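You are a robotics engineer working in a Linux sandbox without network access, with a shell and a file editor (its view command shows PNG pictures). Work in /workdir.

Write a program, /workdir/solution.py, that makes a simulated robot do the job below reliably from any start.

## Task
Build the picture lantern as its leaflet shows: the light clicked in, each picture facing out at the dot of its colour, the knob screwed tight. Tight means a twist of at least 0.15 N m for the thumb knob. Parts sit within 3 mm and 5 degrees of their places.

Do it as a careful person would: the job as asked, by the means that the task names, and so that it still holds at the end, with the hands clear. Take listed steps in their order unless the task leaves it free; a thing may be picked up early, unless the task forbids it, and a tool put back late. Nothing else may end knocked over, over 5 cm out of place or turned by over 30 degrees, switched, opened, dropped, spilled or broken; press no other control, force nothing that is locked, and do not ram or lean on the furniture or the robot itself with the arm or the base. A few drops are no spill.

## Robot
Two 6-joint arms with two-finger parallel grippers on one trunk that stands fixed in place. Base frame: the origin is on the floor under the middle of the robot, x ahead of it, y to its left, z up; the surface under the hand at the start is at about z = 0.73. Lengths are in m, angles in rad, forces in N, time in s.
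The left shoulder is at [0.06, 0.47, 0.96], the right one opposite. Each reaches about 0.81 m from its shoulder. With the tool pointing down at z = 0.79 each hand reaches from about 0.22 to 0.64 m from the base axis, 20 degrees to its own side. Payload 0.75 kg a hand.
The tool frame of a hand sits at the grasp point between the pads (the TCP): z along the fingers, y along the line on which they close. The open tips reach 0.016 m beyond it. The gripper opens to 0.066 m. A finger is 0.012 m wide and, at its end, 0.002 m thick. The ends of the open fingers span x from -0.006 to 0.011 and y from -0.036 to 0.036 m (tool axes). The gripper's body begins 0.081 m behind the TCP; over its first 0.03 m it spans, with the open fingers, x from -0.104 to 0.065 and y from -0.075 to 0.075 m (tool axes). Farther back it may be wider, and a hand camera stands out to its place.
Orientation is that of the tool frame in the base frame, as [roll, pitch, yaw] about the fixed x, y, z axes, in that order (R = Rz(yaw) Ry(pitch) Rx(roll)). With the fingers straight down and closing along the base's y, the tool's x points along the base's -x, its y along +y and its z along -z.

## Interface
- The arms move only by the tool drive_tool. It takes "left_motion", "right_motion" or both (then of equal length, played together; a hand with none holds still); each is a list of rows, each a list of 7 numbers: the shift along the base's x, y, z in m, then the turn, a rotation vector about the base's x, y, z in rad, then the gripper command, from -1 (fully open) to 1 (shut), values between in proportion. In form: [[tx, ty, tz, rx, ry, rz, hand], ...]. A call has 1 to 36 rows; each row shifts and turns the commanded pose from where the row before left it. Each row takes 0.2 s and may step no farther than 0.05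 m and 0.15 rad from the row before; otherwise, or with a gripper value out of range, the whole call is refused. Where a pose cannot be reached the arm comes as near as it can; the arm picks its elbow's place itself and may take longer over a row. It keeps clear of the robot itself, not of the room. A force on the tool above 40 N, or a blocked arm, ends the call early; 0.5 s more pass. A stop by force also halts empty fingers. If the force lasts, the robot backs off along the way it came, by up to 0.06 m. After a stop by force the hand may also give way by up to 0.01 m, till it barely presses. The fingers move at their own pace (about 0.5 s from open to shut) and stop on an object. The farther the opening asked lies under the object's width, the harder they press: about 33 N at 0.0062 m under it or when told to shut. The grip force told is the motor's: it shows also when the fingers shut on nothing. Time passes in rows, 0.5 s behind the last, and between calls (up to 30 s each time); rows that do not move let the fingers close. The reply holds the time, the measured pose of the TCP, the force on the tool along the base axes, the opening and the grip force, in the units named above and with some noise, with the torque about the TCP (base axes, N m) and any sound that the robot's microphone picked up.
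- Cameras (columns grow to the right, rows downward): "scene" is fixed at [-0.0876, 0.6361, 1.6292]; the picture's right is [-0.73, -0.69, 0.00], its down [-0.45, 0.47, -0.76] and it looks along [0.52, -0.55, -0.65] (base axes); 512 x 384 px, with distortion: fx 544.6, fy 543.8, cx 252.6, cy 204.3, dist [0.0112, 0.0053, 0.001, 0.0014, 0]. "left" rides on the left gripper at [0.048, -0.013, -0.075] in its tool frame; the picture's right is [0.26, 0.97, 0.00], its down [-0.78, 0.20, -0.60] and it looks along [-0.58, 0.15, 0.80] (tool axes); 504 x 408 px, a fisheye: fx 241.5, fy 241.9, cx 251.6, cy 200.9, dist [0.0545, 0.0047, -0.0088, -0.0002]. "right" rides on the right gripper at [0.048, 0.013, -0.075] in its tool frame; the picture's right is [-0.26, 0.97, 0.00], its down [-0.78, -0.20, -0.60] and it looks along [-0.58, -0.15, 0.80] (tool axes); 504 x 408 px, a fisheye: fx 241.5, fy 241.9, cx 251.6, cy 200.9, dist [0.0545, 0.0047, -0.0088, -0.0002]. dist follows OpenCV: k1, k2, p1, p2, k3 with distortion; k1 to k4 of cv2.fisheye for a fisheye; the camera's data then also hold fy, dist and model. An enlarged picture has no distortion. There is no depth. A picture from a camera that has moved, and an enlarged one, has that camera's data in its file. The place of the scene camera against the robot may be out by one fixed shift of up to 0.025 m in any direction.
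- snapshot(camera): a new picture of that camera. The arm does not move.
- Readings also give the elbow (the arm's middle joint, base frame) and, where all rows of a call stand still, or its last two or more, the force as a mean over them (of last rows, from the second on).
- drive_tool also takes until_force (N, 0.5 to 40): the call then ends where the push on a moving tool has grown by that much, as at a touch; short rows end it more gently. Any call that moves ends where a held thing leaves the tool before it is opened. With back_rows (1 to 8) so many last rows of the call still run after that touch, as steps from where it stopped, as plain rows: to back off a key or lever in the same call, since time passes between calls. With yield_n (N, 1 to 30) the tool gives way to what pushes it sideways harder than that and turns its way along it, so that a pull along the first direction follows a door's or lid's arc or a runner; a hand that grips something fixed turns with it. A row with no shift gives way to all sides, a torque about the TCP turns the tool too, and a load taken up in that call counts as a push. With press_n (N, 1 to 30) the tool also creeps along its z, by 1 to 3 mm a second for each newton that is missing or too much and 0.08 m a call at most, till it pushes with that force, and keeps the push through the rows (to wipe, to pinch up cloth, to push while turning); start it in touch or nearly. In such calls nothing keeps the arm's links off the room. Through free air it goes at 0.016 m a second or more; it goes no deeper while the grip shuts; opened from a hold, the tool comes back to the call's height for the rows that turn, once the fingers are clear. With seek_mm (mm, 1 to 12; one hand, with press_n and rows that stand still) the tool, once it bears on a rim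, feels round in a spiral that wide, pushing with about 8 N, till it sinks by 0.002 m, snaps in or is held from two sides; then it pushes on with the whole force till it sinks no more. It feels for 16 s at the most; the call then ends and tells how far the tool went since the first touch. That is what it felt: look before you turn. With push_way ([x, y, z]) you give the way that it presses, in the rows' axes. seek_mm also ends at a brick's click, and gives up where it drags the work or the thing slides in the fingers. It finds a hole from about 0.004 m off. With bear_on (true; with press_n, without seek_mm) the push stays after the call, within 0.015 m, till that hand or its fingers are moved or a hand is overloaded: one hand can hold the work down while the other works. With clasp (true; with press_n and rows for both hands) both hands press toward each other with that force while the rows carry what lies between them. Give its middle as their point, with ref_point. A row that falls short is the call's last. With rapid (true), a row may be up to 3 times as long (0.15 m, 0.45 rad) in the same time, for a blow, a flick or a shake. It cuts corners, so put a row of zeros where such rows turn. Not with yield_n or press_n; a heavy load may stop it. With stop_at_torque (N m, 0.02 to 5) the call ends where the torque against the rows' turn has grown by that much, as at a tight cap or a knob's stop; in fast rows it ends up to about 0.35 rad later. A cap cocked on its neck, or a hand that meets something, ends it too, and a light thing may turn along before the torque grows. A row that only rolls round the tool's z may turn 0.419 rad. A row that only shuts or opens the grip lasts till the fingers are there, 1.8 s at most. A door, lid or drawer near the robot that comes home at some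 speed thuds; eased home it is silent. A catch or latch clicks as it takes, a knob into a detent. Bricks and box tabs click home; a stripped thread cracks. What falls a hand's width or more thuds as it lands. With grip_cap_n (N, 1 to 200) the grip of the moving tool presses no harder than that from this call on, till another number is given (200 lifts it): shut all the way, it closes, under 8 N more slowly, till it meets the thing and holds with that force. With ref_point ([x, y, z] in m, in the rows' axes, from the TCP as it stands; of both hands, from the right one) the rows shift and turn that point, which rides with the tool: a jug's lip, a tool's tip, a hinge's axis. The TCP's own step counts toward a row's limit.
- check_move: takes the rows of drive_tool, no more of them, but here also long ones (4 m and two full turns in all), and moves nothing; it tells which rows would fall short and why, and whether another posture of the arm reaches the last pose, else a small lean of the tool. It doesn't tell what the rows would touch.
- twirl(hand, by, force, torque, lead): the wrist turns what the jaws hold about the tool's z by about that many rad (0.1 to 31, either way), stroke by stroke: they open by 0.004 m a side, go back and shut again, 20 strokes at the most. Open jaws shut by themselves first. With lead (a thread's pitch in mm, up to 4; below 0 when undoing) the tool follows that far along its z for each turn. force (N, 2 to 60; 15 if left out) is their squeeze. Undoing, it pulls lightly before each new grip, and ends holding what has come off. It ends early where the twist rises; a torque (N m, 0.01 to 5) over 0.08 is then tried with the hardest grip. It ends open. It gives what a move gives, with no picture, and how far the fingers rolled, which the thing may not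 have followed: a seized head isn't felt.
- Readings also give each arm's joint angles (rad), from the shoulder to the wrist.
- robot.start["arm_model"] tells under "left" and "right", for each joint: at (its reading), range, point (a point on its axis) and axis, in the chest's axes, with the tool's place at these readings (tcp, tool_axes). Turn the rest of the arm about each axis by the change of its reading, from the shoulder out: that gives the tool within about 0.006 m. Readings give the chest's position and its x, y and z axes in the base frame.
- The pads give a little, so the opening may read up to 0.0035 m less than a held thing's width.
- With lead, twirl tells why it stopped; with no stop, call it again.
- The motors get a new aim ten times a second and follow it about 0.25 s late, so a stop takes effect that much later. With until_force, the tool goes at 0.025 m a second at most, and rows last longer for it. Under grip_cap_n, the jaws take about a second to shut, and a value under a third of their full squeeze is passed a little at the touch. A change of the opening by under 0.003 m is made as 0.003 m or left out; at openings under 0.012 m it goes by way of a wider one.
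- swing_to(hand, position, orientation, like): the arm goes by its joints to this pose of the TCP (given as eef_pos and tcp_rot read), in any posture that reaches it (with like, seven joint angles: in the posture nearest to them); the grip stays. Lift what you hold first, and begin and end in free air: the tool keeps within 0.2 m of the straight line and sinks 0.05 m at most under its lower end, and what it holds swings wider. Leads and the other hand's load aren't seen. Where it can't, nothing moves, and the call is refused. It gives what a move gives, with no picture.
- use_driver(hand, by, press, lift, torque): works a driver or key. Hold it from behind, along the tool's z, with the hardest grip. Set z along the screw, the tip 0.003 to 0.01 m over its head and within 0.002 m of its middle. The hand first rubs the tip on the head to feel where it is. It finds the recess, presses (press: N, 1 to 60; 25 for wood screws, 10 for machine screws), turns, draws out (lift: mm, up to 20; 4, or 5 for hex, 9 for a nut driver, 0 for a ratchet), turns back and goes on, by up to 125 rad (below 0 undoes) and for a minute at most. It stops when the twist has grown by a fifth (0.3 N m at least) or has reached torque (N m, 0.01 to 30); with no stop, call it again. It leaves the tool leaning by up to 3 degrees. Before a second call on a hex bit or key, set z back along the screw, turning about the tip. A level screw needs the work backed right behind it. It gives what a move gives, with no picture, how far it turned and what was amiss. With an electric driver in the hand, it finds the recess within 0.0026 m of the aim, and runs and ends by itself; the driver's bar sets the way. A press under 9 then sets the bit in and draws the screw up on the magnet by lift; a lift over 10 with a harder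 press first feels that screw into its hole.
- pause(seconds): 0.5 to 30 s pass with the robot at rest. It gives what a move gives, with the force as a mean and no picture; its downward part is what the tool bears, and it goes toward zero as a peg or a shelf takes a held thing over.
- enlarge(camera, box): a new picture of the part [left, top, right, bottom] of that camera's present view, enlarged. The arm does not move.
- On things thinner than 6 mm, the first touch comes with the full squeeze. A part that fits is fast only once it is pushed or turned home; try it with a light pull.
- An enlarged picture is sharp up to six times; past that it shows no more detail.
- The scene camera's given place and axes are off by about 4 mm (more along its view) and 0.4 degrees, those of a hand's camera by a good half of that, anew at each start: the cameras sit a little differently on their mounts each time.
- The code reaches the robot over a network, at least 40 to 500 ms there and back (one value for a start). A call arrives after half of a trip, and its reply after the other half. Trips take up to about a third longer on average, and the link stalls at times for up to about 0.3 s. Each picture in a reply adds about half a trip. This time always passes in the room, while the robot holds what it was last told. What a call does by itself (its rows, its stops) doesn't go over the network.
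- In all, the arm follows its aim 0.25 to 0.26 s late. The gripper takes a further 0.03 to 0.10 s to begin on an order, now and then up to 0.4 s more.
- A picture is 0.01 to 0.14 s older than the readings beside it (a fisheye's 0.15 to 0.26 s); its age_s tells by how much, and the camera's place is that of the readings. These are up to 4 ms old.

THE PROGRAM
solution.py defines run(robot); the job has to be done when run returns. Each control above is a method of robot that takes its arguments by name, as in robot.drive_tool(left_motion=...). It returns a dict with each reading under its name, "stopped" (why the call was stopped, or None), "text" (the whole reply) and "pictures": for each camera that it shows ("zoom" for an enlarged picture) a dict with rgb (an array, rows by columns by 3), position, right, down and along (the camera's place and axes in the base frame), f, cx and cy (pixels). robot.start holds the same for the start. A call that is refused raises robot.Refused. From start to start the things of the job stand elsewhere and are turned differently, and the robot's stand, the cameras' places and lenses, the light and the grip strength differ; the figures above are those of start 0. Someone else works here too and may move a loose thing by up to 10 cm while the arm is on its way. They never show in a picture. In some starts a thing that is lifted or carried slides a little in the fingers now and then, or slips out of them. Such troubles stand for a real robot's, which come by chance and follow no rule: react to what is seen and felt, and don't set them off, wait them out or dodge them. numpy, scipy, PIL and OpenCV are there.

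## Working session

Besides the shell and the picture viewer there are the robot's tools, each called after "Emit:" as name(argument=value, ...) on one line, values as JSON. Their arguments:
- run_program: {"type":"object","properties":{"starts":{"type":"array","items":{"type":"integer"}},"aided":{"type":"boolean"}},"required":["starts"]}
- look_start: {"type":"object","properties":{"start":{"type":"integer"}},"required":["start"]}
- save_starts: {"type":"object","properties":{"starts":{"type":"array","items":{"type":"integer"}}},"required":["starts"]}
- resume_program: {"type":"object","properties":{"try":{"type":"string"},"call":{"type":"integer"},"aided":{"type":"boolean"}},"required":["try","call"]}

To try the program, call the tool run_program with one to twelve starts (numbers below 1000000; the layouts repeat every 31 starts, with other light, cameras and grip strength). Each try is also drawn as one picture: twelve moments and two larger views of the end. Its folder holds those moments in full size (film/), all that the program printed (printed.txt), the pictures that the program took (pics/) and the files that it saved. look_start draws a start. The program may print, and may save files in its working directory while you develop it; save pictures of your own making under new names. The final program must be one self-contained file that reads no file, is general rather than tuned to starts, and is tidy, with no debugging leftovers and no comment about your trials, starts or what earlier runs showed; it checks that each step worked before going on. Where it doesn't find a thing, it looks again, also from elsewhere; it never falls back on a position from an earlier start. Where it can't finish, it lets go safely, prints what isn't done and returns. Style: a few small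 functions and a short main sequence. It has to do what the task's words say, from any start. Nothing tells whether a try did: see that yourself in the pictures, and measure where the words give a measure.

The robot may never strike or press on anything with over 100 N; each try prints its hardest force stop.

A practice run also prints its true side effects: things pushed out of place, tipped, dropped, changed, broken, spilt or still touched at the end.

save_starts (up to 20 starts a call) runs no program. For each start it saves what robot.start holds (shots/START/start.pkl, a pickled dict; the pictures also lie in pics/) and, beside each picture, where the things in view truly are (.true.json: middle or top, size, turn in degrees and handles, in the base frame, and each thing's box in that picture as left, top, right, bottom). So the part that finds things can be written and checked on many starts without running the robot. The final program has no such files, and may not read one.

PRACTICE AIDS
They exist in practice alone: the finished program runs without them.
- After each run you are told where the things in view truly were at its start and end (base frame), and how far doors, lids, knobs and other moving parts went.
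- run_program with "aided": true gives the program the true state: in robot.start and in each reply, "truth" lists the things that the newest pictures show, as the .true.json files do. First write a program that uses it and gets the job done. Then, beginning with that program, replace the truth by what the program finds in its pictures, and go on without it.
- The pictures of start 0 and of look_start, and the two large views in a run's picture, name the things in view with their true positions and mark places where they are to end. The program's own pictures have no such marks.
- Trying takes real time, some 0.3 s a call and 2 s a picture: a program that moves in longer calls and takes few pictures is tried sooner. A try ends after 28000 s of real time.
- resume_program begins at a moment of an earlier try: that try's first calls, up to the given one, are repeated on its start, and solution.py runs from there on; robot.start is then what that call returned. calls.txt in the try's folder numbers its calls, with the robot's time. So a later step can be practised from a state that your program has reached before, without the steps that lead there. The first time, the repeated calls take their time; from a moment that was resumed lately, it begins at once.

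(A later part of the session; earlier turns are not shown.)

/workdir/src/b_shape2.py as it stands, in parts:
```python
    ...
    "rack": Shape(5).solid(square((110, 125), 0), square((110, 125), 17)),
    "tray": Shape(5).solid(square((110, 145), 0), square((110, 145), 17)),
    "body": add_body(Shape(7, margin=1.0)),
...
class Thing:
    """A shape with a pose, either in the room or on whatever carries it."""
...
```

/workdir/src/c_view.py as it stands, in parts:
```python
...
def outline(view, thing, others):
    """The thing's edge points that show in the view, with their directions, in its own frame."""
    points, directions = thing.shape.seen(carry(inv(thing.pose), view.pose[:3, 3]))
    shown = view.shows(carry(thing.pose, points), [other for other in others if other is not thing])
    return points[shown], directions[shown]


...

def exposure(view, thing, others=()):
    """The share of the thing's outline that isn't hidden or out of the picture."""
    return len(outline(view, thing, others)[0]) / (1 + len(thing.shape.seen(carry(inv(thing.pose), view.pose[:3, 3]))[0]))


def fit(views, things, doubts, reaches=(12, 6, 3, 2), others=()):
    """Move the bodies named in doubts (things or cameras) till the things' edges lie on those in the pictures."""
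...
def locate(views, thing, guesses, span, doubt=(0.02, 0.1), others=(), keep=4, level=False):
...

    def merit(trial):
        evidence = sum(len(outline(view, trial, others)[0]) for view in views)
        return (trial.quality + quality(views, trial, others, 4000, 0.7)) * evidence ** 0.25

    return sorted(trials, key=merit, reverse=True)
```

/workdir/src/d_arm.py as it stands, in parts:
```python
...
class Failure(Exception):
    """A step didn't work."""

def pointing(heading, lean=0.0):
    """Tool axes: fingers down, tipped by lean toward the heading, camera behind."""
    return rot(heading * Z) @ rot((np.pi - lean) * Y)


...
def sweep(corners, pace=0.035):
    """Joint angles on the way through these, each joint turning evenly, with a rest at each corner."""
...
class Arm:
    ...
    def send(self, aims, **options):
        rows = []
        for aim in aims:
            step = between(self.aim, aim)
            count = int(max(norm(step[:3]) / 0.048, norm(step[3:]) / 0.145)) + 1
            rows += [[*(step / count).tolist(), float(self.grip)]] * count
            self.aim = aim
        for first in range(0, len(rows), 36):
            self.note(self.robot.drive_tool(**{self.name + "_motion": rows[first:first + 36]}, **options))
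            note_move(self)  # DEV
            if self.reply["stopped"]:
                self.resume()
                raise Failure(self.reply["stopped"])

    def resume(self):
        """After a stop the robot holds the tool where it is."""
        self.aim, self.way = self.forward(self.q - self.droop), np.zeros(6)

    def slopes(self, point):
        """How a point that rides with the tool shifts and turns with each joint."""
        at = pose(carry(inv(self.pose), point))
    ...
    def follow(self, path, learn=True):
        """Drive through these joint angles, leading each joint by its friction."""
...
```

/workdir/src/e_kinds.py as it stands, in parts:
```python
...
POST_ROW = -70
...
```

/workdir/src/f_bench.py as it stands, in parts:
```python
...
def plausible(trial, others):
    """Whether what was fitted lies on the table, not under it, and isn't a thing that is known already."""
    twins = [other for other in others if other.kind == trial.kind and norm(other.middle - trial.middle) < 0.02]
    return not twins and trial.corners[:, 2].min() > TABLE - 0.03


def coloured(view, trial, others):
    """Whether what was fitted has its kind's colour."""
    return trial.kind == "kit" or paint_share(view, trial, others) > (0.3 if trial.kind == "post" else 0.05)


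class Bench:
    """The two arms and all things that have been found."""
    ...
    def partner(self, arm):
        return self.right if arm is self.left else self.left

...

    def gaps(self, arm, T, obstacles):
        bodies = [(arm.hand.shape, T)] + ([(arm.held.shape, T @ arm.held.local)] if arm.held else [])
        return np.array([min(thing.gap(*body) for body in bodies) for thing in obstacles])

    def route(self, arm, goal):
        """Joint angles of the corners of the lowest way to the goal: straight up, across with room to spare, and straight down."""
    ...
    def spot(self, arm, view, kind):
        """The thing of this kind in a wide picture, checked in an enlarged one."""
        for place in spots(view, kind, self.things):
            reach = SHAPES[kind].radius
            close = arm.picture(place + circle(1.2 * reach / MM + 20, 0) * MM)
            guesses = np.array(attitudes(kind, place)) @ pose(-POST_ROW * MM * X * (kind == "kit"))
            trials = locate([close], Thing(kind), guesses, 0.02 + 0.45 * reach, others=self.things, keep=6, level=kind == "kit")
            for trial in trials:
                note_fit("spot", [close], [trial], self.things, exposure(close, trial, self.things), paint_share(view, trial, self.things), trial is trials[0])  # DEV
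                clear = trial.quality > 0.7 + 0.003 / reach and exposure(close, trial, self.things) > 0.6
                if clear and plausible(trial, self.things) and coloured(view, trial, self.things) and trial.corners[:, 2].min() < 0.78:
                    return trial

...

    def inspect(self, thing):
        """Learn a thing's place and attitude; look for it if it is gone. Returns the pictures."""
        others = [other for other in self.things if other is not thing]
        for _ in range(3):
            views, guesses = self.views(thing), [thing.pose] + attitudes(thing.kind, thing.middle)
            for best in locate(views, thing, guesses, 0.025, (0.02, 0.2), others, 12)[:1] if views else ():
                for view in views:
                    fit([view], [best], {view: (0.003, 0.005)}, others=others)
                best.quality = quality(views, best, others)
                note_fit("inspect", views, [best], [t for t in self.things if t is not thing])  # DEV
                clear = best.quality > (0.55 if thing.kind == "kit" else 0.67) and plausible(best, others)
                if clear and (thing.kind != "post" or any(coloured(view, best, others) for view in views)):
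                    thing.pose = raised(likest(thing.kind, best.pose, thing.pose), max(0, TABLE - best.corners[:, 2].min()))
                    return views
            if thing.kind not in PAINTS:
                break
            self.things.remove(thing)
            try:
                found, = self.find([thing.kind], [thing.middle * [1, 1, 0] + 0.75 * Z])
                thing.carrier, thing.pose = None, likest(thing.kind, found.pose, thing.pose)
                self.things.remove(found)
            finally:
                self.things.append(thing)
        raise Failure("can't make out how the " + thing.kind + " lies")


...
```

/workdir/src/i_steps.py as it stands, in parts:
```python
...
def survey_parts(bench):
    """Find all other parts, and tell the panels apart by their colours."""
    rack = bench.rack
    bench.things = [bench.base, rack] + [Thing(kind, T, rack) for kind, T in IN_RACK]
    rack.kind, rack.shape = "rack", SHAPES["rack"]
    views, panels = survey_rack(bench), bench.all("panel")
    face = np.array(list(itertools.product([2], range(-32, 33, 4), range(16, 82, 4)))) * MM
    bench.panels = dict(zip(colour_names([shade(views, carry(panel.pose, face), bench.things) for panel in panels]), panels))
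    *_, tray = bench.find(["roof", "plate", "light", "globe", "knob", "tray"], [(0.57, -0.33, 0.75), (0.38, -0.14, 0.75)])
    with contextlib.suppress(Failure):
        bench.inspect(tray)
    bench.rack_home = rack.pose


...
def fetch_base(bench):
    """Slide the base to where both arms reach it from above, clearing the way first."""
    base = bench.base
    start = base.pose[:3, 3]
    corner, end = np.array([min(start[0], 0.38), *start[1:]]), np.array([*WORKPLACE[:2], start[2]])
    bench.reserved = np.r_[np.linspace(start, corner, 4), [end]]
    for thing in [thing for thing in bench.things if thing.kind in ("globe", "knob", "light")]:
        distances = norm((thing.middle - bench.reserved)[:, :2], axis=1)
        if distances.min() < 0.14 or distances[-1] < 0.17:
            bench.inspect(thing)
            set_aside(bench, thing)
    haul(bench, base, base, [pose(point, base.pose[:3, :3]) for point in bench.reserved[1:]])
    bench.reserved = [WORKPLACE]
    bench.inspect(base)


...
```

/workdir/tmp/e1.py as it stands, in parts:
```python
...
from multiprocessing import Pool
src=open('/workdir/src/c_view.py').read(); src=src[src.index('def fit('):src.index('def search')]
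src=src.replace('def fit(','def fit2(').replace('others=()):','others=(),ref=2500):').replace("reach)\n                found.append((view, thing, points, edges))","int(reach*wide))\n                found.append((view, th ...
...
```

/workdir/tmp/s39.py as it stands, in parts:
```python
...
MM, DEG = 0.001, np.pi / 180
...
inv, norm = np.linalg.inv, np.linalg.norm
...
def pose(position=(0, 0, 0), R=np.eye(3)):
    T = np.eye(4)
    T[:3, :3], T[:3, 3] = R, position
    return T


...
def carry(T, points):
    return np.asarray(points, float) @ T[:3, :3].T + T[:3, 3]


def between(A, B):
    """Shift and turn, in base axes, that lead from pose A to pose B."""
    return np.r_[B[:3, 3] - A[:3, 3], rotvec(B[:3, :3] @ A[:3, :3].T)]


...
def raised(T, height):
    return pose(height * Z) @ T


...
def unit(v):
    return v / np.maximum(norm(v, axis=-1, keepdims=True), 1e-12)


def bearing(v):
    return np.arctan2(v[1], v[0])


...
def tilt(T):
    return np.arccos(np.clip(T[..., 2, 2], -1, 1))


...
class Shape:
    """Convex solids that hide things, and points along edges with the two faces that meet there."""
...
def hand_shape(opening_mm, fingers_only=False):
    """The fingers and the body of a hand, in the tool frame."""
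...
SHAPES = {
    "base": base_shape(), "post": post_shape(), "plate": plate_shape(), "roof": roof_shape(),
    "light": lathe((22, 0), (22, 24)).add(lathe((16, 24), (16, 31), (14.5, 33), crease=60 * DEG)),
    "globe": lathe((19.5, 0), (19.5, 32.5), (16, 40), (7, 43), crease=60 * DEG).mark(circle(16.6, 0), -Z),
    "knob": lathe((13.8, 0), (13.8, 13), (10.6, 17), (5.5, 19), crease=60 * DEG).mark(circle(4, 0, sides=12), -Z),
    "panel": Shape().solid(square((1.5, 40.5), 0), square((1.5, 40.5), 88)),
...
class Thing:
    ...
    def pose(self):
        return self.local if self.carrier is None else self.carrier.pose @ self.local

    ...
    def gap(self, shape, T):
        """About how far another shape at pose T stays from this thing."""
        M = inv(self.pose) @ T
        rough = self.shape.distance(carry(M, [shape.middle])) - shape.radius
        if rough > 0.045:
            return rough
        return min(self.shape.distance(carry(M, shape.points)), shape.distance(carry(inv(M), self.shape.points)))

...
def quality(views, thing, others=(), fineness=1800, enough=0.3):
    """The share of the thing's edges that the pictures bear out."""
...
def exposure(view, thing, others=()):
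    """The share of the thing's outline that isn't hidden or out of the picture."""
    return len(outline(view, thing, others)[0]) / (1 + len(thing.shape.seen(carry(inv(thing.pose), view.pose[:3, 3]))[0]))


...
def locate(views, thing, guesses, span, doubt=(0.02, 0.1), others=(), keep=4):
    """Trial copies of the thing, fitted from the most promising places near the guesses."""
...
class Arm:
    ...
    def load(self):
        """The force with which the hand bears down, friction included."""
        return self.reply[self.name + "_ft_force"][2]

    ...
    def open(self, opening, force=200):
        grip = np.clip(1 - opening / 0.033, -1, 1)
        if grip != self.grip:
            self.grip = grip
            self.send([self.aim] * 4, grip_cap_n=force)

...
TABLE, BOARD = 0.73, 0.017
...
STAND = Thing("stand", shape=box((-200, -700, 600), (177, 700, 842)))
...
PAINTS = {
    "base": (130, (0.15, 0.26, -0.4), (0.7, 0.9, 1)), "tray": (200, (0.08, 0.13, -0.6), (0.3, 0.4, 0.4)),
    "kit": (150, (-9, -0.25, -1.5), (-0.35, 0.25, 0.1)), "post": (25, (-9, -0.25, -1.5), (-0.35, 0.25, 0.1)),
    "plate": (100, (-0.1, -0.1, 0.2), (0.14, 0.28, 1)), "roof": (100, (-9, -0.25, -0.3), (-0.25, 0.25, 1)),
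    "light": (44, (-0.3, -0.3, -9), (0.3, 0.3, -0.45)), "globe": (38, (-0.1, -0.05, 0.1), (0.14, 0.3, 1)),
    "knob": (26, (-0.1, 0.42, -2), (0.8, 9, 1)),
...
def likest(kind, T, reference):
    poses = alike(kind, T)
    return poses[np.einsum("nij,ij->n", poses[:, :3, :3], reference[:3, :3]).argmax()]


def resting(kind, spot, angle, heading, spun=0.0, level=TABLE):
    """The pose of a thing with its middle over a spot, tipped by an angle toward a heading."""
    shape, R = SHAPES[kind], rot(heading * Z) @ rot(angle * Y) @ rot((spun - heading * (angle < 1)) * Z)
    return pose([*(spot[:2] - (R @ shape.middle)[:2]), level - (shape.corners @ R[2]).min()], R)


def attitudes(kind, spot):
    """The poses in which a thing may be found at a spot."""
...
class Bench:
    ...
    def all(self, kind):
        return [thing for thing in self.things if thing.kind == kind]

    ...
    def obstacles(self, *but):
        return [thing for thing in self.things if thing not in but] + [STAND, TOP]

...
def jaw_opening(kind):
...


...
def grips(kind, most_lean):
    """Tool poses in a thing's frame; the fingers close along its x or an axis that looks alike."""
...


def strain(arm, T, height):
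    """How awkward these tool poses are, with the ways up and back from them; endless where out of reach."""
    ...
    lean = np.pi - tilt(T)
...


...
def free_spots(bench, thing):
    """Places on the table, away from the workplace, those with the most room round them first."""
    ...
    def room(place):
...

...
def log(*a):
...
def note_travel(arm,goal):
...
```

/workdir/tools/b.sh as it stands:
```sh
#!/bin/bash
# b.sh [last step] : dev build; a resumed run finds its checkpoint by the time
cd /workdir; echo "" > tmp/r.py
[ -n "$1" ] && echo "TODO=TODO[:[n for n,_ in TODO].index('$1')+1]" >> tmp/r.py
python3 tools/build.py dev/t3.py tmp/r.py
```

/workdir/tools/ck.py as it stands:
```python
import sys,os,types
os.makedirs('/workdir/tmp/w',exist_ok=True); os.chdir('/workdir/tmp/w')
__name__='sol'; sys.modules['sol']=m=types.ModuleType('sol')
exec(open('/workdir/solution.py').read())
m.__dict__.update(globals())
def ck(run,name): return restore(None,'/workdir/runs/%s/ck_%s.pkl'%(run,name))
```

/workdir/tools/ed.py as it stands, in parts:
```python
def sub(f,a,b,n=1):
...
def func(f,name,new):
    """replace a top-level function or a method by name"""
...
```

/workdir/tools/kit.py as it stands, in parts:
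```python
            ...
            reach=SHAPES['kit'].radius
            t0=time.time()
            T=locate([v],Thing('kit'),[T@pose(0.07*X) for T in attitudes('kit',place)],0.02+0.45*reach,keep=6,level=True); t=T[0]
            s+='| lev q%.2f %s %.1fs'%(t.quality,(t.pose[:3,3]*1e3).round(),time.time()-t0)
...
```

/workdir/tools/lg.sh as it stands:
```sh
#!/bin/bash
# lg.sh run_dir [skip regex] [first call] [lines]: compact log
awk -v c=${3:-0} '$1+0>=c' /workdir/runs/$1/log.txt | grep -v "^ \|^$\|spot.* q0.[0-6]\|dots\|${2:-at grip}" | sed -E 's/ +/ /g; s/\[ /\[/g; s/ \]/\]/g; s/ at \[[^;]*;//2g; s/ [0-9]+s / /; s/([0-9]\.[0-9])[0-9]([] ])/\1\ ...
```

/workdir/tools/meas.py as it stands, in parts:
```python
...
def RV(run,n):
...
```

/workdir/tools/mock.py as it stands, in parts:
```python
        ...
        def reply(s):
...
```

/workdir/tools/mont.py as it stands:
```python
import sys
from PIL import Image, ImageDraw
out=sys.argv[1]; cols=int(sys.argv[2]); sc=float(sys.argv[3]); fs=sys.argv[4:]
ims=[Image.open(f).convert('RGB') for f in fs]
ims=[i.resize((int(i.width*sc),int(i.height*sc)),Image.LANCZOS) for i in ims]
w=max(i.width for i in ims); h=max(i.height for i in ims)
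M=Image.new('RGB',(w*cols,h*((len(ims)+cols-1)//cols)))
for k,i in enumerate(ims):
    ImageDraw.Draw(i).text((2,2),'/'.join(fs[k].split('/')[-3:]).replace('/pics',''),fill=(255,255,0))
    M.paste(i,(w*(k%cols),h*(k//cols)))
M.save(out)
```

```bash
cd /workdir; python3 - <<'E'
import sys; sys.path.insert(0,'tools')
from ed import *
func('src/f_bench.py','travel','''    def drive(self, arm, goal):
        """Go round everything to the goal; tells whether there was a way."""
        corners = self.gaps(arm, goal, [self.partner(arm).hand])[0] > 0.02 and self.route(arm, goal)
        if not corners:
            return False
        path = sweep(corners)
        try:
            if len(path) > 9:
                arm.follow(path[:-3])
                path = path[-3:]
            arm.follow(path)
        except OutOfReach:
            return False
        note_travel(arm, goal)  # DEV
        return True

    def travel(self, arm, goal):
        """Go to the goal; while there is no way, the hands go home in turn to make room."""
        for mover in (self.partner(arm), arm, self.partner(arm)):
            if self.drive(arm, goal):
                return
            log("MAKE WAY", mover.name, "for", arm.name) if mover is arm else 0  # DEV
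            self.drive(mover, mover.home)
        if not self.drive(arm, goal):
            raise Failure("there is no free way for the " + arm.name + " hand")
''')
sub('src/d_arm.py','''def pointing(heading''','''class OutOfReach(Failure):
    """The robot ended a move early, because the arm can't get there."""


def pointing(heading''')
sub('src/d_arm.py','''                raise Failure(self.reply["stopped"])
''','''                raise Failure(self.reply["stopped"])
            if "out of reach" in self.reply["text"]:
                log("SHORT", [line for line in self.reply["text"].split("\\n") if "out of reach" in line], len(rows) - first)  # DEV
                self.resume()
                if rows[first + 36:] or norm(between(self.aim, aims[-1]) * [1, 1, 1, 0.1, 0.1, 0.1]) > 0.015:
                    raise OutOfReach("the " + self.name + " arm can't get there")
''')
sub('src/i_steps.py','''    base = bench.base
    start = base.pose[:3, 3]
''','''    base = bench.base
    bench.inspect(base)
    start = base.pose[:3, 3]
''')
E
sed -n 1,12p tools/ed.py; grep -n "def drive" -B2 -A30 src/f_bench.py | head -50; bash tools/b.sh
for r in 039_start4 039_start10; do c=$(grep "CHECKPOINT roof" runs/$r/log.txt | cut -d' ' -f1); bash tools/lg.sh $r "at grip\|spot\|rack parts" $((c+1)) 3; done
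```

```text
def sub(f,a,b,n=1):
    f='/workdir/'+f; s=open(f).read(); assert s.count(a)>=1,(f,a); open(f,'w').write(s.replace(a,b) if n==0 else s.replace(a,b,n))
def func(f,name,new):
    """replace a top-level function or a method by name"""
    import re
    f='/workdir/'+f; s=open(f).read(); m=re.search(r'^( *)def %s\('%name,s,re.M); ind=m.group(1)
    e=re.search(r'\n+(?=%s[^ \n])'%('(?: {0,%d})'%len(ind)),s[m.end():]+'\n\nX')
    open(f,'w').write(s[:m.start()]+new.strip('\n')+s[m.end()+e.start():])
55-                return corners
56-
57:    def drive(self, arm, goal):
58-        """Go round everything to the goal; tells whether there was a way."""
59-        corners = self.gaps(arm, goal, [self.partner(arm).hand])[0] > 0.02 and self.route(arm, goal)
60-        if not corners:
61-            return False
62-        path = sweep(corners)
63-        try:
64-            if len(path) > 9:
65-                arm.follow(path[:-3])
66-                path = path[-3:]
67-            arm.follow(path)
68-        except OutOfReach:
69-            return False
70-        note_travel(arm, goal)  # DEV
71-        return True
72-
73-    def travel(self, arm, goal):
74-        """Go to the goal; while there is no way, the hands go home in turn to make room."""
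75-        for mover in (self.partner(arm), arm, self.partner(arm)):
76-            if self.drive(arm, goal):
77-                return
78-            log("MAKE WAY", mover.name, "for", arm.name) if mover is arm else 0  # DEV
79-            self.drive(mover, mover.home)
80-        if not self.drive(arm, goal):
81-            raise Failure("there is no free way for the " + arm.name + " hand")
82-
83-    def viewpoints(self, arm, target, distances, headings=(0, 0.5, -0.5, 1, -1), leans=(0.3, 0.1, 0.5, 0.7), rolls=(0,)):
84-        """Poses from which the hand camera has a clear view of the target."""
85-        ahead, others = bearing(target - arm.shoulder), self.obstacles(arm.held) + [LEAFLET]
86-        for distance, heading, lean, roll in itertools.product(distances, headings, leans, rolls):
87-            T = arm.facing(target, distance, ahead + heading, lean, roll)
947 inspect [944, 947] knob q0.8 at [500.5 -185.1 746.1] tilt 45.9 yaw 3.9;
947 RETRY Failure("can't reach the knob") 
955 inspect [952, 955] knob q0.7 at [503. -176. 746.8] tilt 90.3 yaw 117.2;
826 inspect [823, 826] knob q0.7 at [529. -122. 739.5] tilt 45.6 yaw -4.6;
826 RETRY Failure("can't reach the knob") 
834 inspect [831, 834] knob q0.7 at [528.8 -120.1 738.5] tilt 44.6 yaw -6.0;
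```

```bash
cd /workdir; cat > tmp/q.py <<'E'
exec(open('/workdir/tools/ck.py').read())
for run in ('039_start4','039_start10'):
    b=ck(run,'roof'); b.margin=0.004
    for t in b.things:
        if t.carrier is None: print(t.kind,(t.pose[:3,3]*1e3).round(),round(tilt(t.pose)/DEG),round(bearing(t.pose[:3,0])/DEG))
    k,=b.all('knob')
    G=grips('knob',180); 
    for arm in b.arms:
        c=strain(arm,k.pose@G,0.04); ok=np.isfinite(c); lean=180-tilt(k.pose@G)/DEG
        print(arm.name,ok.sum(),'leans',np.unique(lean[ok].round(-1)))
        hand=hand_shape(round(jaw_opening('knob')))
        for i in np.argsort(c)[:3]:
            if ok[i]:
                T=raised(k.pose@G[i],0.006); print(round(lean[i]),[(o.kind,round(o.gap(hand,T)*1e3,1),round(o.gap(SHAPES['body'],T)*1e3)) for o in b.obstacles(k) if o.gap(hand,T)<0.02])
    print(free_spots(b,k)[:3])
E
python3 tmp/q.py; ls runs/039_start4/o | grep knob | tail -2
```

```text
base [293.  27. 730.] 1 4
rack [547. 296. 731.] 0 -5
knob [ 490. -185.  738.] 1 0
tray [ 555. -246.  733.] 1 0
left 0 leans []
right 189 leans [ 0. 10. 20. 30. 40. 50. 60.]
1 [('tray', np.float64(-2.5), 80), ('table', np.float64(16.0), 56)]
1 [('tray', np.float64(-2.5), 80), ('table', np.float64(15.9), 56)]
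1 [('tray', np.float64(-2.5), 81), ('table', np.float64(16.0), 56)]
[array([ 0.36, -0.18,  0.75]), array([ 0.36, -0.22,  0.75]), array([ 0.36, -0.26,  0.75])]
base [295.  34. 730.] 1 -6
rack [584. 335. 731.] 0 5
knob [ 522. -126.  741.] 0 0
tray [ 610. -198.  732.] 1 0
left 0 leans []
right 143 leans [ 0. 10. 20. 30. 40. 50. 60.]
10 [('tray', np.float64(0.0), 71), ('table', np.float64(18.4), 62)]
10 [('tray', np.float64(0.0), 64), ('table', np.float64(18.5), 62)]
10 [('tray', np.float64(0.1), 74), ('table', np.float64(18.4), 62)]
[array([ 0.42, -0.14,  0.75]), array([ 0.42, -0.18,  0.75]), array([ 0.42, -0.22,  0.75])]
0979_inspect_knob_195.pkl
0979_inspect_knob_195.png
```

```bash
cd /workdir; python3 tools/mont.py tmp/m.png 1 0.9 runs/039_start4/o/0947_inspect_knob*png runs/039_start10/o/0826_inspect_knob*png; grep "knob" runs/039_start4/log.txt | cut -c1-120 | head -12;  grep "knob" runs/039_start10/log.txt | cut -c1-120 | head -12; ls shots | tr '\n' ' '; python3 - <<'E'
import json,glob
for s in range(20):
    fs=glob.glob('/workdir/shots/%d/pics/*scene.true.json'%s)
    if not fs: continue
    t=json.load(open(fs[0])); t=t.get('things',t) if isinstance(t,dict) else t
    print(s,' '.join('%s %s'%(x['name'].split()[-1],[round(v*1e3) for v in x['centre']]) for x in t if x['name'] in('thumb knob','light globe','light module','lantern roof','lantern roof board','ceiling plate')))
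E
```

```text
77 176s spot [77] knob q0.93 at [ 490.3 -184.6  737.6] tilt 0.7 yaw -0.2; 0.984 0.677 True
947 1598s inspect [944, 947] knob q0.86 at [ 500.5 -185.1  746.1] tilt 45.9 yaw 3.9;
947 1598s RETRY Failure("can't reach the knob") 
955 1638s inspect [952, 955] knob q0.75 at [ 503.  -176.   746.8] tilt 90.3 yaw 117.2;
955 1638s RETRY Failure("can't reach the knob") 
963 1662s inspect [960, 963] knob q0.74 at [ 502.6 -175.5  748.2] tilt 93.4 yaw 128.1;
963 1662s RETRY Failure("can't reach the knob") 
971 1686s inspect [968, 971] knob q0.72 at [ 502.5 -175.7  748. ] tilt 91.8 yaw 129.3;
971 1686s RETRY Failure("can't reach the knob") 
979 1710s inspect [976, 979] knob q0.73 at [ 503.3 -176.6  740.6] tilt 42.5 yaw -4.8;
979 1710s RETRY Failure("can't reach the knob") 
81 184s spot [81] knob q0.94 at [ 522.2 -125.8  741.3] tilt 0.3 yaw 0.2; 0.986 0.611 True
826 1522s inspect [823, 826] knob q0.75 at [ 529.  -122.   739.5] tilt 45.6 yaw -4.6;
826 1522s RETRY Failure("can't reach the knob") 
834 1561s inspect [831, 834] knob q0.78 at [ 528.8 -120.1  738.5] tilt 44.6 yaw -6.0;
834 1561s RETRY Failure("can't reach the knob") 
842 1597s inspect [839, 842] knob q0.76 at [ 529.  -120.3  738.8] tilt 44.5 yaw -77.2;
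842 1597s RETRY Failure("can't reach the knob") 
850 1632s inspect [847, 850] knob q0.83 at [ 529.  -120.6  738.4] tilt 43.7 yaw -5.2;
850 1632s RETRY Failure("can't reach the knob") 
858 1667s inspect [855, 858] knob q0.79 at [ 528.7 -121.2  738.7] tilt 44.4 yaw 101.8;
858 1667s RETRY Failure("can't reach the knob") 
0 1 10 11 12 13 14 15 16 17 18 19 2 3 4 5 6 7 8 9 0 globe [467, -161, 751] plate [650, -220, 772] roof [683, -416, 764] module [540, -385, 752] knob [480, -259, 739]
1 globe [416, -163, 751] plate [602, -134, 772] roof [654, -344, 764] module [493, -300, 752] knob [457, 48, 739] board [562, -210, 738]
2 globe [429, -156, 751] plate [600, -170, 772] roof [678, -329, 763] module [489, -414, 747] knob [432, -236, 739] board [560, -245, 738]
3 globe [464, -182, 768] plate [600, -120, 772] roof [661, -288, 764] module [490, -285, 752] knob [433, -83, 739]
4 globe [320, -51, 750] plate [594, -161, 772] roof [646, -368, 764] module [449, -414, 747] knob [494, -181, 756] board [556, -237, 738]
5 globe [313, -232, 750] plate [600, -170, 772] roof [605, -406, 761] module [490, -335, 752] knob [422, -117, 739] board [560, -245, 738]
6 globe [423, -257, 751] plate [618, -174, 772] roof [643, -406, 761] module [490, -335, 752] knob [429, -172, 739] board [560, -245, 738]
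7 globe [439, 34, 751] plate [600, -70, 772] roof [625, -298, 763] module [490, -235, 752] knob [432, -76, 739] board [560, -145, 738]
8 globe [415, -83, 751] plate [561, -196, 772] roof [662, -401, 762] module [490, -335, 752] knob [434, -174, 746] board [560, -245, 738]
9 globe [421, -265, 751] plate [617, -275, 772] roof [653, -473, 764] module [494, -453, 752] knob [448, -106, 739] board [561, -361, 738]
10 globe [553, -192, 768] plate [650, -120, 772] roof [730, -309, 762] module [517, -362, 747] knob [520, -129, 756] board [610, -195, 738]
11 globe [474, -149, 768] plate [605, -66, 772] roof [650, -227, 764] module [497, -314, 747] knob [423, -96, 739] board [564, -140, 738]
12 globe [417, -211, 751] plate [600, -220, 772] roof [682, -378, 762] module [490, -385, 752] knob [514, -243, 756] board [560, -295, 738]
13 globe [292, -222, 749] plate [591, -175, 772] roof [652, -402, 762] module [484, -342, 752] knob [433, -56, 739] board [553, -251, 738]
14 globe [439, -37, 751] plate [626, -167, 772] roof [638, -376, 764] module [511, -415, 747] knob [410, -119, 739] board [561, -233, 738]
15 globe [423, -35, 751] plate [556, -176, 772] roof [611, -362, 764] module [490, -335, 752] knob [422, -235, 739] board [560, -245, 738]
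16 globe [421, -24, 751] plate [600, -120, 772] roof [600, -270, 764] module [490, -285, 752] knob [452, -94, 756] board [560, -195, 738]
17 globe [518, -136, 768] plate [684, -135, 772] roof [652, -370, 759] module [496, -361, 747] knob [484, -76, 746] board [610, -195, 738]
18 globe [418, 35, 751] plate [620, -115, 772] roof [613, -272, 764] module [473, -225, 752] knob [500, -47, 756] board [546, -138, 738]
19 globe [461, -123, 768] plate [600, -70, 772] roof [565, -276, 764] module [445, -314, 747] knob [414, 0, 739] board [560, -145, 738]
```

View /workdir/tmp/m.png

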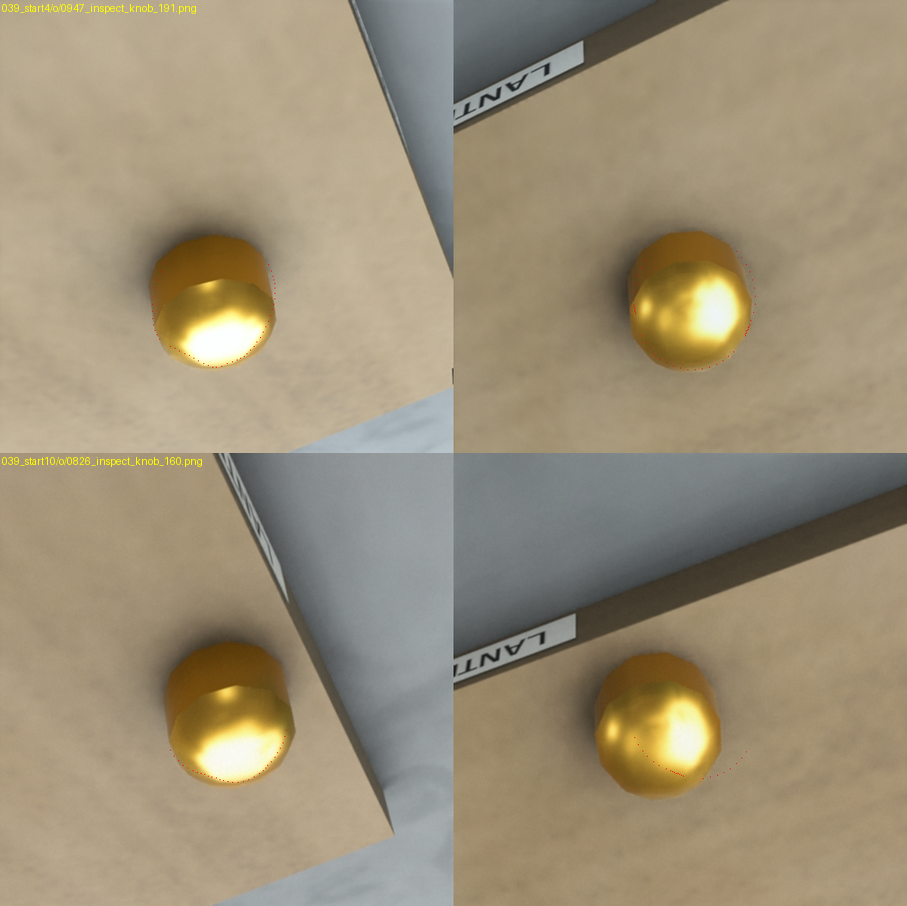

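```bash
cd /workdir; python3 - <<'E'
import sys; sys.path.insert(0,'tools')
from ed import *
sub('src/f_bench.py','''    def gaps(self, arm''','''    def rested(self, kind, T):
        """The pose, lifted till the thing doesn't reach into the table or the tray, which has a pocket for the light."""
        corners, floor = carry(T, SHAPES[kind].corners), TABLE
        for tray in self.all("tray") if kind not in ("light", "tray") else ():
            floor = TABLE + BOARD * (np.abs(carry(inv(tray.pose), corners)[:, :2]) < SHAPES["tray"].corners[0, :2] - 0.008).all(1)
        return raised(T, max(0, np.max(floor - corners[:, 2])))

    def gaps(self, arm''')
sub('src/f_bench.py','''            guesses = np.array(attitudes(kind, place)) @ pose(-POST_ROW * MM * X * (kind == "kit"))
''','''            guesses = [self.rested(kind, T @ pose(-POST_ROW * MM * X * (kind == "kit"))) for T in attitudes(kind, place)]
''')
sub('src/f_bench.py','''            views, guesses = self.views(thing), [thing.pose] + attitudes(thing.kind, thing.middle)
''','''            guesses = [self.rested(thing.kind, T) for T in (thing.pose, *attitudes(thing.kind, thing.middle))]
            views = self.views(thing)
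''')
sub('src/f_bench.py','''raised(likest(thing.kind, best.pose, thing.pose), max(0, TABLE - best.corners[:, 2].min()))''','''self.rested(thing.kind, likest(thing.kind, best.pose, thing.pose))''')
sub('src/b_shape2.py','''"tray": Shape(5).solid''','''"tray": Shape(5, margin=-4).solid''')
sub('src/i_steps.py','''        bench.inspect(tray)
''','''        bench.inspect(tray)
    tray.pose = resting("tray", tray.middle, 0, 0, bearing(tray.pose[:3, 0]))
''')
E
bash tools/b.sh; cat > tools/insp.py <<'E'
# replay every logged inspect of loose parts with the present code
exec(open('/workdir/tools/meas.py').read())
import types
def note_fit(*a): pass
for f in sorted(sum([glob.glob('/workdir/runs/%s/o/*inspect_*.pkl'%r) for r in sys.argv[2:]],[])):
    run=f.split('/')[-3]; d=load(f); kind=d['things'][0][0]
    if kind not in sys.argv[1].split(','): continue
    V=[RV(run,n) for n,_ in d['views']]
    for v in V: v.blockers.append(STAND)
    b=Bench.__new__(Bench); b.things=[Thing(k,T) for k,T in d['others']]
    for t in b.all('tray'): t.pose=resting('tray',t.middle,0,0,bearing(t.pose[:3,0]))
    th=Thing(*d['things'][0]); old=th.pose; b.things.append(th); b.views=lambda t:V
    def nofind(*a): raise Failure('lost')
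    b.find=nofind
    try: b.inspect(th); r='q%.2f %s tilt %.0f expo %.2f'%(quality(V,th,b.things),(th.pose[:3,3]*1e3).round(),tilt(th.pose)/DEG,exposure(V[0],th,b.things))
    except Failure as e: r=str(e)
    print(run[4:],f.split('/')[-1][:4],kind,'was',(old[:3,3]*1e3).round(),round(tilt(old)/DEG),'now',r,flush=True)
E
timeout 570 python3 tools/insp.py knob,light,globe,roof,plate 039_start4 039_start10 039_start13 039_start19 037_start17 2>&1 | cut -c1-130
```

```text
start17 0162 light was [ 494. -361.  729.] 3 now q0.92 [ 494. -361.  731.] tilt 3 expo 1.00
start17 0217 globe was [542. -91. 744.] 91 now lost
start17 0226 globe was [ 515. -134.  745.] 1 now q0.68 [ 513. -135.  748.] tilt 4 expo 0.99
start17 0780 plate was [ 681. -131.  747.] 1 now q0.91 [ 681. -132.  748.] tilt 0 expo 1.00
start17 0835 roof was [ 651. -364.  741.] 9 now q0.92 [ 651. -364.  741.] tilt 8 expo 1.00
start17 0881 knob was [488. -76. 738.] 46 now q0.91 [488. -76. 740.] tilt 45 expo 0.99
start17 0912 knob was [ 392. -222.  728.] 1 now q0.68 [ 392. -222.  730.] tilt 0 expo 0.99
start17 0918 knob was [ 392. -221.  727.] 1 now q0.59 [ 392. -221.  730.] tilt 2 expo 0.99
start10 0135 light was [ 517. -364.  730.] 1 now q0.94 [ 517. -364.  731.] tilt 1 expo 1.00
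start10 0191 globe was [ 553. -193.  745.] 1 now q0.80 [ 553. -194.  748.] tilt 2 expo 0.99
start10 0729 plate was [ 650. -122.  746.] 1 now q0.61 [ 651. -121.  748.] tilt 1 expo 1.00
start10 0778 roof was [ 727. -311.  744.] 12 now q0.88 [ 727. -311.  746.] tilt 12 expo 1.00
start10 0826 knob was [ 529. -122.  739.] 46 now q0.36 [ 526. -133.  758.] tilt 50 expo 0.99
start10 0834 knob was [ 529. -120.  739.] 45 now q0.39 [ 525. -130.  757.] tilt 45 expo 0.99
start10 0842 knob was [ 529. -120.  739.] 45 now q0.35 [ 525. -130.  757.] tilt 47 expo 0.99
start10 0850 knob was [ 529. -121.  738.] 44 now q0.33 [ 522. -127.  756.] tilt 43 expo 0.98
start10 0858 knob was [ 529. -121.  739.] 44 now q0.29 [ 523. -127.  757.] tilt 45 expo 0.98
start13 0105 knob was [431. -53. 729.] 0 now q0.68 [431. -53. 730.] tilt 0 expo 0.99
start13 0135 knob was [ 358. -339.  726.] 3 now q0.41 [ 358. -339.  731.] tilt 3 expo 0.99
start13 0179 light was [ 482. -339.  735.] 3 now q0.98 [ 483. -339.  735.] tilt 2 expo 0.76
start13 0193 light was [ 482. -339.  735.] 2 now q0.98 [ 483. -340.  734.] tilt 2 expo 0.76
start13 0207 light was [ 483. -339.  735.] 3 now q0.98 [ 483. -339.  735.] tilt 2 expo 0.76
start13 0264 globe was [ 268. -218.  748.] 93 now q0.61 [ 268. -218.  751.] tilt 93 expo 0.99
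start13 0294 globe was [ 298. -219.  727.] 4 now q0.57 [ 298. -219.  731.] tilt 4 expo 0.99
start13 0300 globe was [ 298. -219.  727.] 4 now q0.59 [ 298. -219.  731.] tilt 4 expo 0.99
start13 0840 plate was [ 589. -172.  747.] 0 now q0.93 [ 589. -172.  747.] tilt 0 expo 1.00
start13 0894 roof was [ 651. -396.  743.] 11 now q0.91 [ 650. -396.  744.] tilt 10 expo 1.00
start13 0943 knob was [ 357. -339.  726.] 2 now q0.43 [ 357. -339.  731.] tilt 2 expo 0.99
start19 0106 knob was [414.  -4. 748.] 177 now q0.97 [414.  -4. 749.] tilt 177 expo 0.99
start19 0137 knob was [ 353. -172.  741.] 89 now q0.87 [ 353. -172.  744.] tilt 89 expo 0.99
start19 0163 light was [ 441. -321.  729.] 4 now q0.82 [ 441. -321.  731.] tilt 3 expo 1.00
start19 0226 globe was [ 481. -109.  741.] 42 now q0.81 [ 459. -129.  747.] tilt 1 expo 0.99
start19 0235 globe was [ 460. -128.  744.] 1 now q0.63 [ 459. -129.  748.] tilt 2 expo 0.99
start19 0808 plate was [599. -78. 747.] 0 now q0.90 [599. -78. 747.] tilt 0 expo 1.00
start19 0864 roof was [ 560. -284.  745.] 3 now q0.78 [ 560. -283.  747.] tilt 0 expo 1.00
start19 0937 knob was [ 352. -173.  741.] 88 now q0.83 [ 352. -173.  744.] tilt 88 expo 0.99
start19 0969 knob was [ 361. -177.  727.] 6 now q0.38 [ 361. -177.  732.] tilt 9 expo 0.99
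start19 0975 knob was [ 361. -177.  727.] 5 now q0.45 [ 361. -177.  731.] tilt 6 expo 0.99
start4 0119 globe was [301. -48. 749.] 90 now q0.90 [301. -48. 749.] tilt 90 expo 0.99
start4 0148 globe was [ 326. -182.  727.] 4 now q0.54 [ 326. -182.  731.] tilt 4 expo 0.99
start4 0174 light was [ 448. -419.  729.] 3 now q0.81 [ 448. -419.  731.] tilt 4 expo 1.00
start4 0229 globe was [ 326. -182.  727.] 4 now q0.53 [ 326. -182.  731.] tilt 4 expo 0.99
start4 0851 plate was [ 594. -168.  748.] 1 now q0.93 [ 594. -168.  748.] tilt 1 expo 1.00
start4 0898 roof was [ 643. -373.  748.] 0 now q0.89 [ 644. -374.  748.] tilt 1 expo 1.00
start4 0947 knob was [ 501. -185.  746.] 46 now q0.93 [ 496. -186.  747.] tilt 1 expo 0.99
start4 0955 knob was [ 503. -176.  747.] 90 now q0.77 [ 495. -186.  747.] tilt 1 expo 0.99
start4 0963 knob was [ 503. -175.  748.] 93 now q0.96 [ 495. -186.  748.] tilt 5 expo 0.99
start4 0971 knob was [ 503. -176.  748.] 92 now q0.91 [ 495. -186.  747.] tilt 1 expo 0.99
start4 0979 knob was [ 503. -177.  741.] 42 now q0.33 [ 500. -187.  757.] tilt 48 expo 0.99
```

```bash
cd /workdir; cat > tmp/q.py <<'E'
exec(open('/workdir/tools/meas.py').read())
for f in ['039_start10/o/0826','039_start10/o/0850','039_start4/o/0979']:
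    f=glob.glob('/workdir/runs/'+f+'_inspect*pkl')[0]; run=f.split('/')[-3]; d=load(f); kind='knob'
    V=[RV(run,n) for n,_ in d['views']]
    b=Bench.__new__(Bench); b.things=[Thing(k,T) for k,T in d['others']]
    for t in b.all('tray'): t.pose=resting('tray',t.middle,0,0,bearing(t.pose[:3,0]))
    th=Thing(*d['things'][0])
    G=[b.rested(kind,T) for T in (th.pose,*attitudes(kind,th.middle))]
    for t in locate(V,th,G,0.025,(0.02,0.2),b.things,12): print('q%.2f %s t%.0f e%.1f'%(t.quality,(t.pose[:3,3]*1e3).round(),tilt(t.pose)/DEG,exposure(V[0],t,b.things)),end=' | ')
    print()
    for v in V:
        t=locate([v],th,[resting('knob',th.middle,0,0,0,0.747)],0.025,(0.003,0.02),b.things,2)[0]; print('  single q%.2f'%t.quality,(t.pose[:3,3]*1e3).round(),v.arm, v.pose[:3,3].round(2))
E
python3 tmp/q.py
```

```text
q0.95 [ 526. -133.  747.] t50 e0.9 | q0.95 [ 526. -131.  746.] t48 e0.8 | q0.96 [ 526. -131.  746.] t48 e0.8 | q0.90 [ 517. -128.  748.] t46 e0.9 | q0.91 [ 522. -127.  747.] t45 e1.0 | q0.93 [ 523. -127.  747.] t44 e0.8 | q0.90 [ 519. -128.  748.] t44 e0.8 | q0.92 [ 524. -128.  747.] t45 e0.8 | q0.88 [ 524. -126.  750.] t86 e0.7 | q0.79 [ 517. -130.  746.] t46 e0.9 | q0.80 [ 522. -129.  743.] t1 e0.7 | q0.69 [ 522. -123.  750.] t90 e0.7 | 
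  single q0.91 [ 522. -128.  742.] <__main__._A object at 0x7f55a75978c0> [ 0.48 -0.26  0.88]
  single q0.93 [ 520. -131.  746.] <__main__._A object at 0x7f55a7062fd0> [ 0.42 -0.11  0.92]
q0.93 [ 522. -127.  747.] t43 e0.9 | q0.89 [ 517. -129.  748.] t47 e0.9 | q0.94 [ 525. -130.  746.] t44 e0.8 | q0.94 [ 525. -130.  746.] t43 e0.8 | q0.92 [ 523. -127.  747.] t45 e0.8 | q0.90 [ 524. -128.  747.] t43 e0.8 | q0.92 [ 527. -130.  752.] t88 e0.7 | q0.80 [ 516. -130.  747.] t49 e0.9 | q0.85 [ 520. -124.  746.] t46 e0.8 | q0.79 [ 525. -124.  749.] t87 e0.8 | q0.72 [ 523. -122.  748.] t88 e0.7 | q0.70 [ 522. -127.  741.] t1 e0.6 | 
  single q0.90 [ 522. -127.  741.] <__main__._A object at 0x7f55a7063610> [ 0.48 -0.26  0.88]
  single q0.93 [ 520. -131.  746.] <__main__._A object at 0x7f55a7142190> [ 0.42 -0.11  0.91]
q0.94 [ 500. -187.  748.] t48 e0.9 | q0.92 [ 499. -186.  747.] t38 e0.9 | q0.86 [ 492. -182.  748.] t48 e0.9 | q0.89 [ 498. -181.  748.] t43 e0.9 | q0.95 [ 500. -184.  747.] t42 e0.8 | q0.90 [ 502. -184.  753.] t89 e0.7 | q0.88 [ 498. -182.  748.] t41 e0.8 | q0.83 [ 499. -180.  751.] t87 e0.8 | q0.77 [ 490. -184.  748.] t49 e0.9 | q0.81 [ 494. -182.  749.] t44 e0.8 | q0.59 [ 497. -182.  742.] t2 e0.7 | q0.49 [ 497. -176.  750.] t90 e0.7 | 
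  single q0.91 [ 497. -182.  743.] <__main__._A object at 0x7f55a7141e00> [ 0.45 -0.32  0.88]
  single q0.93 [ 494. -186.  746.] <__main__._A object at 0x7f55a706e450> [ 0.4  -0.16  0.91]
```

```bash
cd /workdir; python3 - <<'E'
import sys; sys.path.insert(0,'tools')
from ed import *
sub('src/c_view.py','''
    def merit(trial):
        evidence = sum(len(outline(view, trial, others)[0]) for view in views)
        return (trial.quality + quality(views, trial, others, 4000, 0.7)) * evidence ** 0.25

    return sorted(trials, key=merit, reverse=True)''','''    return sorted(trials, key=lambda trial: -merit(views, trial, others))


def triangulate(views, trial, others):
    """Bring a thing that fits the first view to where the sights from all views cross, and fit it with cameras that may be a little off."""
    A, b = 0.01 * np.eye(3), np.zeros(3)
    for view in views:
        for found in locate([view], trial, [trial.pose], 0.02, (0.02, 0.02), others, 2)[:1]:
            sight = unit(found.middle - view.pose[:3, 3])
            across = np.eye(3) - np.outer(sight, sight)
            A, b = A + across, b + across @ (found.middle - trial.middle)
    trial.pose = pose(np.linalg.solve(A, b)) @ trial.pose
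    fit(views, [trial], {trial: (0.02, 0.2), **dict.fromkeys(views, (0.002, 0.003))}, (16, 10, 6, 3, 2), others)''')
sub('src/c_view.py','''def exposure(''','''def merit(views, thing, others):
    """What ranks rival fits: how well, and by how many edges, they are borne out."""
    evidence = sum(len(outline(view, thing, others)[0]) for view in views)
    return (thing.quality + quality(views, thing, others, 4000, 0.7)) * evidence ** 0.25


def exposure(''')
s=open('src/f_bench.py').read()
a=s.index('    def inspect(self'); b=s.index('            if thing.kind not in PAINTS:')
s=s[:a]+'''    def likeliest(self, thing, views, others):
        """The best fit among all the ways in which a thing may lie, if there is any. The views are set to agree with it."""
        guesses = [self.rested(thing.kind, T) for T in (thing.pose, *attitudes(thing.kind, thing.middle))]
        told, fits = [view.pose for view in views], []
        for _, group in itertools.groupby(guesses, lambda T: tilt(T).round(2)):
            for trial in locate(views[:1], thing, list(group), 0.025, (0.02, 0.2), others):
                triangulate(views, trial, others)
                sunk = (self.rested(thing.kind, trial.pose) - trial.pose)[2, 3]
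                fits.append((merit(views, trial, others) * (1 - 25 * max(0, sunk - 0.003)), trial, [view.pose for view in views]))
                for view, T in zip(views, told):
                    view.pose = T
        _, best, poses = max(fits, key=lambda found: found[0], default=(0, None, told))
        self.fits = [(round(m, 2), round(tilt(t.pose) / DEG), round(t.quality, 2)) for m, t, _ in sorted(fits, key=lambda f: -f[0])]  # DEV
        for view, T in zip(views, poses):
            view.pose = T
        return best

    def inspect(self, thing):
        """Learn a thing's place and attitude; look for it if it is gone. Returns the pictures."""
        others = [other for other in self.things if other is not thing]
        for _ in range(3):
            views = self.views(thing)
            if best := views and self.likeliest(thing, views, others):
                note_fit("inspect", views, [best], others)  # DEV
                clear = best.quality > (0.55 if thing.kind == "kit" else 0.67) and plausible(best, others)
                if clear and (thing.kind != "post" or any(coloured(view, best, others) for view in views)):
                    thing.pose = self.rested(thing.kind, likest(thing.kind, best.pose, thing.pose))
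                    return views
'''+s[b:]
open('src/f_bench.py','w').write(s)
s=open('tools/insp.py').read()
s=s.replace("r='q%.2f %s tilt %.0f expo %.2f'%(quality(V,th,b.things),(th.pose[:3,3]*1e3).round(),tilt(th.pose)/DEG,exposure(V[0],th,b.things))","r='%s q%.2f %s rival %s'%((th.pose[:3,3]*1e3).round(),b.fits[0][2],b.fits[0][:2],[f[:2] for f in b.fits if abs(f[1]-b.fits[0][1])>20][:1])")
s=s.replace("r=str(e)","r=str(e)+str(b.fits[:1])").replace("print(run[4:]","r=r.replace('np.float64','')+' %.0fs'%(time.time()-t0); print(run[9:]").replace("    try: b.inspect","    t0=time.time()\n    try: b.inspect").replace("import types","import types,time")
open('tools/insp.py','w').write(s)
E
(timeout 570 python3 tools/insp.py knob,globe 039_start4 039_start10 039_start14 037_start8 > tmp/a.txt 2>&1 &  timeout 570 python3 tools/insp.py knob,globe 039_start13 039_start19 037_start17 > tmp/b.txt 2>&1; wait); cat tmp/a.txt tmp/b.txt | sed 's/  */ /g; s/\. / /g' | cut -c1-130
```

```text
8 0115 globe was [413 -91 729.] 0 now [413 -91 730.] q0.97 ((7.07), 1) rival [((4.88), 179)] 2s
8 0146 globe was [ 330 -179 730.] 1 now [ 329 -179 730.] q0.96 ((6.91), 1) rival [((4.78), 179)] 2s
8 0236 globe was [ 330 -179 730.] 2 now [ 329 -179 730.] q0.97 ((6.96), 1) rival [((4.76), 179)] 2s
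8 1033 knob was [ 438 -181 738.] 46 now [ 438 -181 740.] q0.94 ((6.22), 45) rival [((4.29), 90)] 2s
10 0191 globe was [ 553 -193 745.] 1 now [ 553 -193 747.] q0.95 ((7.3), 0) rival [((4.81), 179)] 2s
10 0826 knob was [ 529 -122 739.] 46 now [ 520 -132 747.] q0.96 ((6.53), 1) rival [((5.32), 178)] 2s
10 0834 knob was [ 529 -120 739.] 45 now [ 520 -132 747.] q0.97 ((6.54), 1) rival [((5.34), 177)] 2s
10 0842 knob was [ 529 -120 739.] 45 now [ 520 -131 747.] q0.97 ((6.55), 0) rival [((5.38), 177)] 2s
10 0850 knob was [ 529 -121 738.] 44 now [ 520 -132 747.] q0.97 ((6.52), 1) rival [((5.36), 178)] 2s
10 0858 knob was [ 529 -121 739.] 44 now [ 520 -131 747.] q0.96 ((6.53), 1) rival [((5.32), 178)] 2s
14 0160 globe was [434 -40 728.] 2 now [434 -41 730.] q0.98 ((7.17), 1) rival [((4.63), 179)] 2s
14 0187 globe was [ 302 -179 728.] 1 now [ 302 -179 730.] q0.98 ((7.17), 1) rival [((4.81), 179)] 2s
14 0298 globe was [ 302 -179 729.] 1 now [ 302 -179 730.] q0.97 ((7.16), 1) rival [((4.82), 179)] 2s
4 0119 globe was [301 -48 749.] 90 now [302 -48 749.] q0.93 ((7.54), 90) rival [((3.49), 41)] 2s
4 0148 globe was [ 326 -182 727.] 4 now [ 327 -182 730.] q0.98 ((7.24), 1) rival [((4.66), 179)] 2s
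4 0229 globe was [ 326 -182 727.] 4 now [ 327 -182 730.] q0.98 ((7.25), 1) rival [((4.7), 179)] 2s
4 0947 knob was [ 501 -185 746.] 46 now [ 495 -185 747.] q0.97 ((6.59), 2) rival [((5.33), 177)] 2s
4 0955 knob was [ 503 -176 747.] 90 now [ 495 -186 747.] q0.97 ((6.6), 1) rival [((5.25), 178)] 2s
4 0963 knob was [ 503 -175 748.] 93 now [ 495 -185 747.] q0.97 ((6.58), 2) rival [((5.31), 178)] 2s
4 0971 knob was [ 503 -176 748.] 92 now [ 495 -185 748.] q0.97 ((6.58), 2) rival [((5.3), 178)] 2s
4 0979 knob was [ 503 -177 741.] 42 now [ 495 -186 748.] q0.97 ((6.57), 2) rival [((5.3), 178)] 2s
17 0217 globe was [542 -91 744.] 91 now [ 514 -135 747.] q0.95 ((6.87), 1) rival [((4.59), 177)] 2s
17 0226 globe was [ 515 -134 745.] 1 now [ 514 -134 747.] q0.97 ((7.39), 0) rival [((4.67), 178)] 2s
17 0881 knob was [488 -76 738.] 46 now [488 -76 740.] q0.96 ((6.51), 46) rival [((5.45), 4)] 2s
17 0912 knob was [ 392 -222 728.] 1 now [ 391 -222 730.] q0.97 ((6.55), 1) rival [((5.42), 178)] 2s
17 0918 knob was [ 392 -221 727.] 1 now [ 391 -222 730.] q0.97 ((6.54), 1) rival [((5.45), 177)] 2s
13 0105 knob was [431 -53 729.] 0 now [431 -53 730.] q0.96 ((6.55), 1) rival [((5.44), 176)] 2s
13 0135 knob was [ 358 -339 726.] 3 now [ 357 -339 730.] q0.96 ((6.51), 2) rival [((5.35), 177)] 2s
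13 0264 globe was [ 268 -218 748.] 93 now [ 268 -218 750.] q0.92 ((7.43), 90) rival [((3.54), 4)] 2s
13 0294 globe was [ 298 -219 727.] 4 now [ 299 -218 730.] q0.98 ((7.34), 0) rival [((4.64), 178)] 2s
13 0300 globe was [ 298 -219 727.] 4 now [ 299 -218 730.] q0.97 ((7.31), 1) rival [((4.72), 178)] 2s
13 0943 knob was [ 357 -339 726.] 2 now [ 357 -339 731.] q0.96 ((6.52), 2) rival [((5.29), 177)] 2s
19 0106 knob was [414 -4 748.] 177 now [414 -5 750.] q0.97 ((7.19), 180) rival [((5.97), 1)] 2s
19 0137 knob was [ 353 -172 741.] 89 now [ 352 -173 744.] q0.95 ((6.37), 89) rival [((5.07), 3)] 2s
19 0226 globe was [ 481 -109 741.] 42 now [ 458 -129 747.] q0.97 ((7.41), 1) rival [((5.34), 179)] 2s
19 0235 globe was [ 460 -128 744.] 1 now [ 459 -129 747.] q0.96 ((7.12), 0) rival [((4.85), 178)] 2s
19 0937 knob was [ 352 -173 741.] 88 now [ 352 -173 744.] q0.93 ((6.31), 89) rival [((4.97), 5)] 2s
19 0969 knob was [ 361 -177 727.] 6 now [ 362 -177 730.] q0.96 ((6.55), 2) rival [((5.32), 177)] 2s
19 0975 knob was [ 361 -177 727.] 5 now [ 362 -177 730.] q0.96 ((6.55), 2) rival [((5.36), 177)] 2s
```

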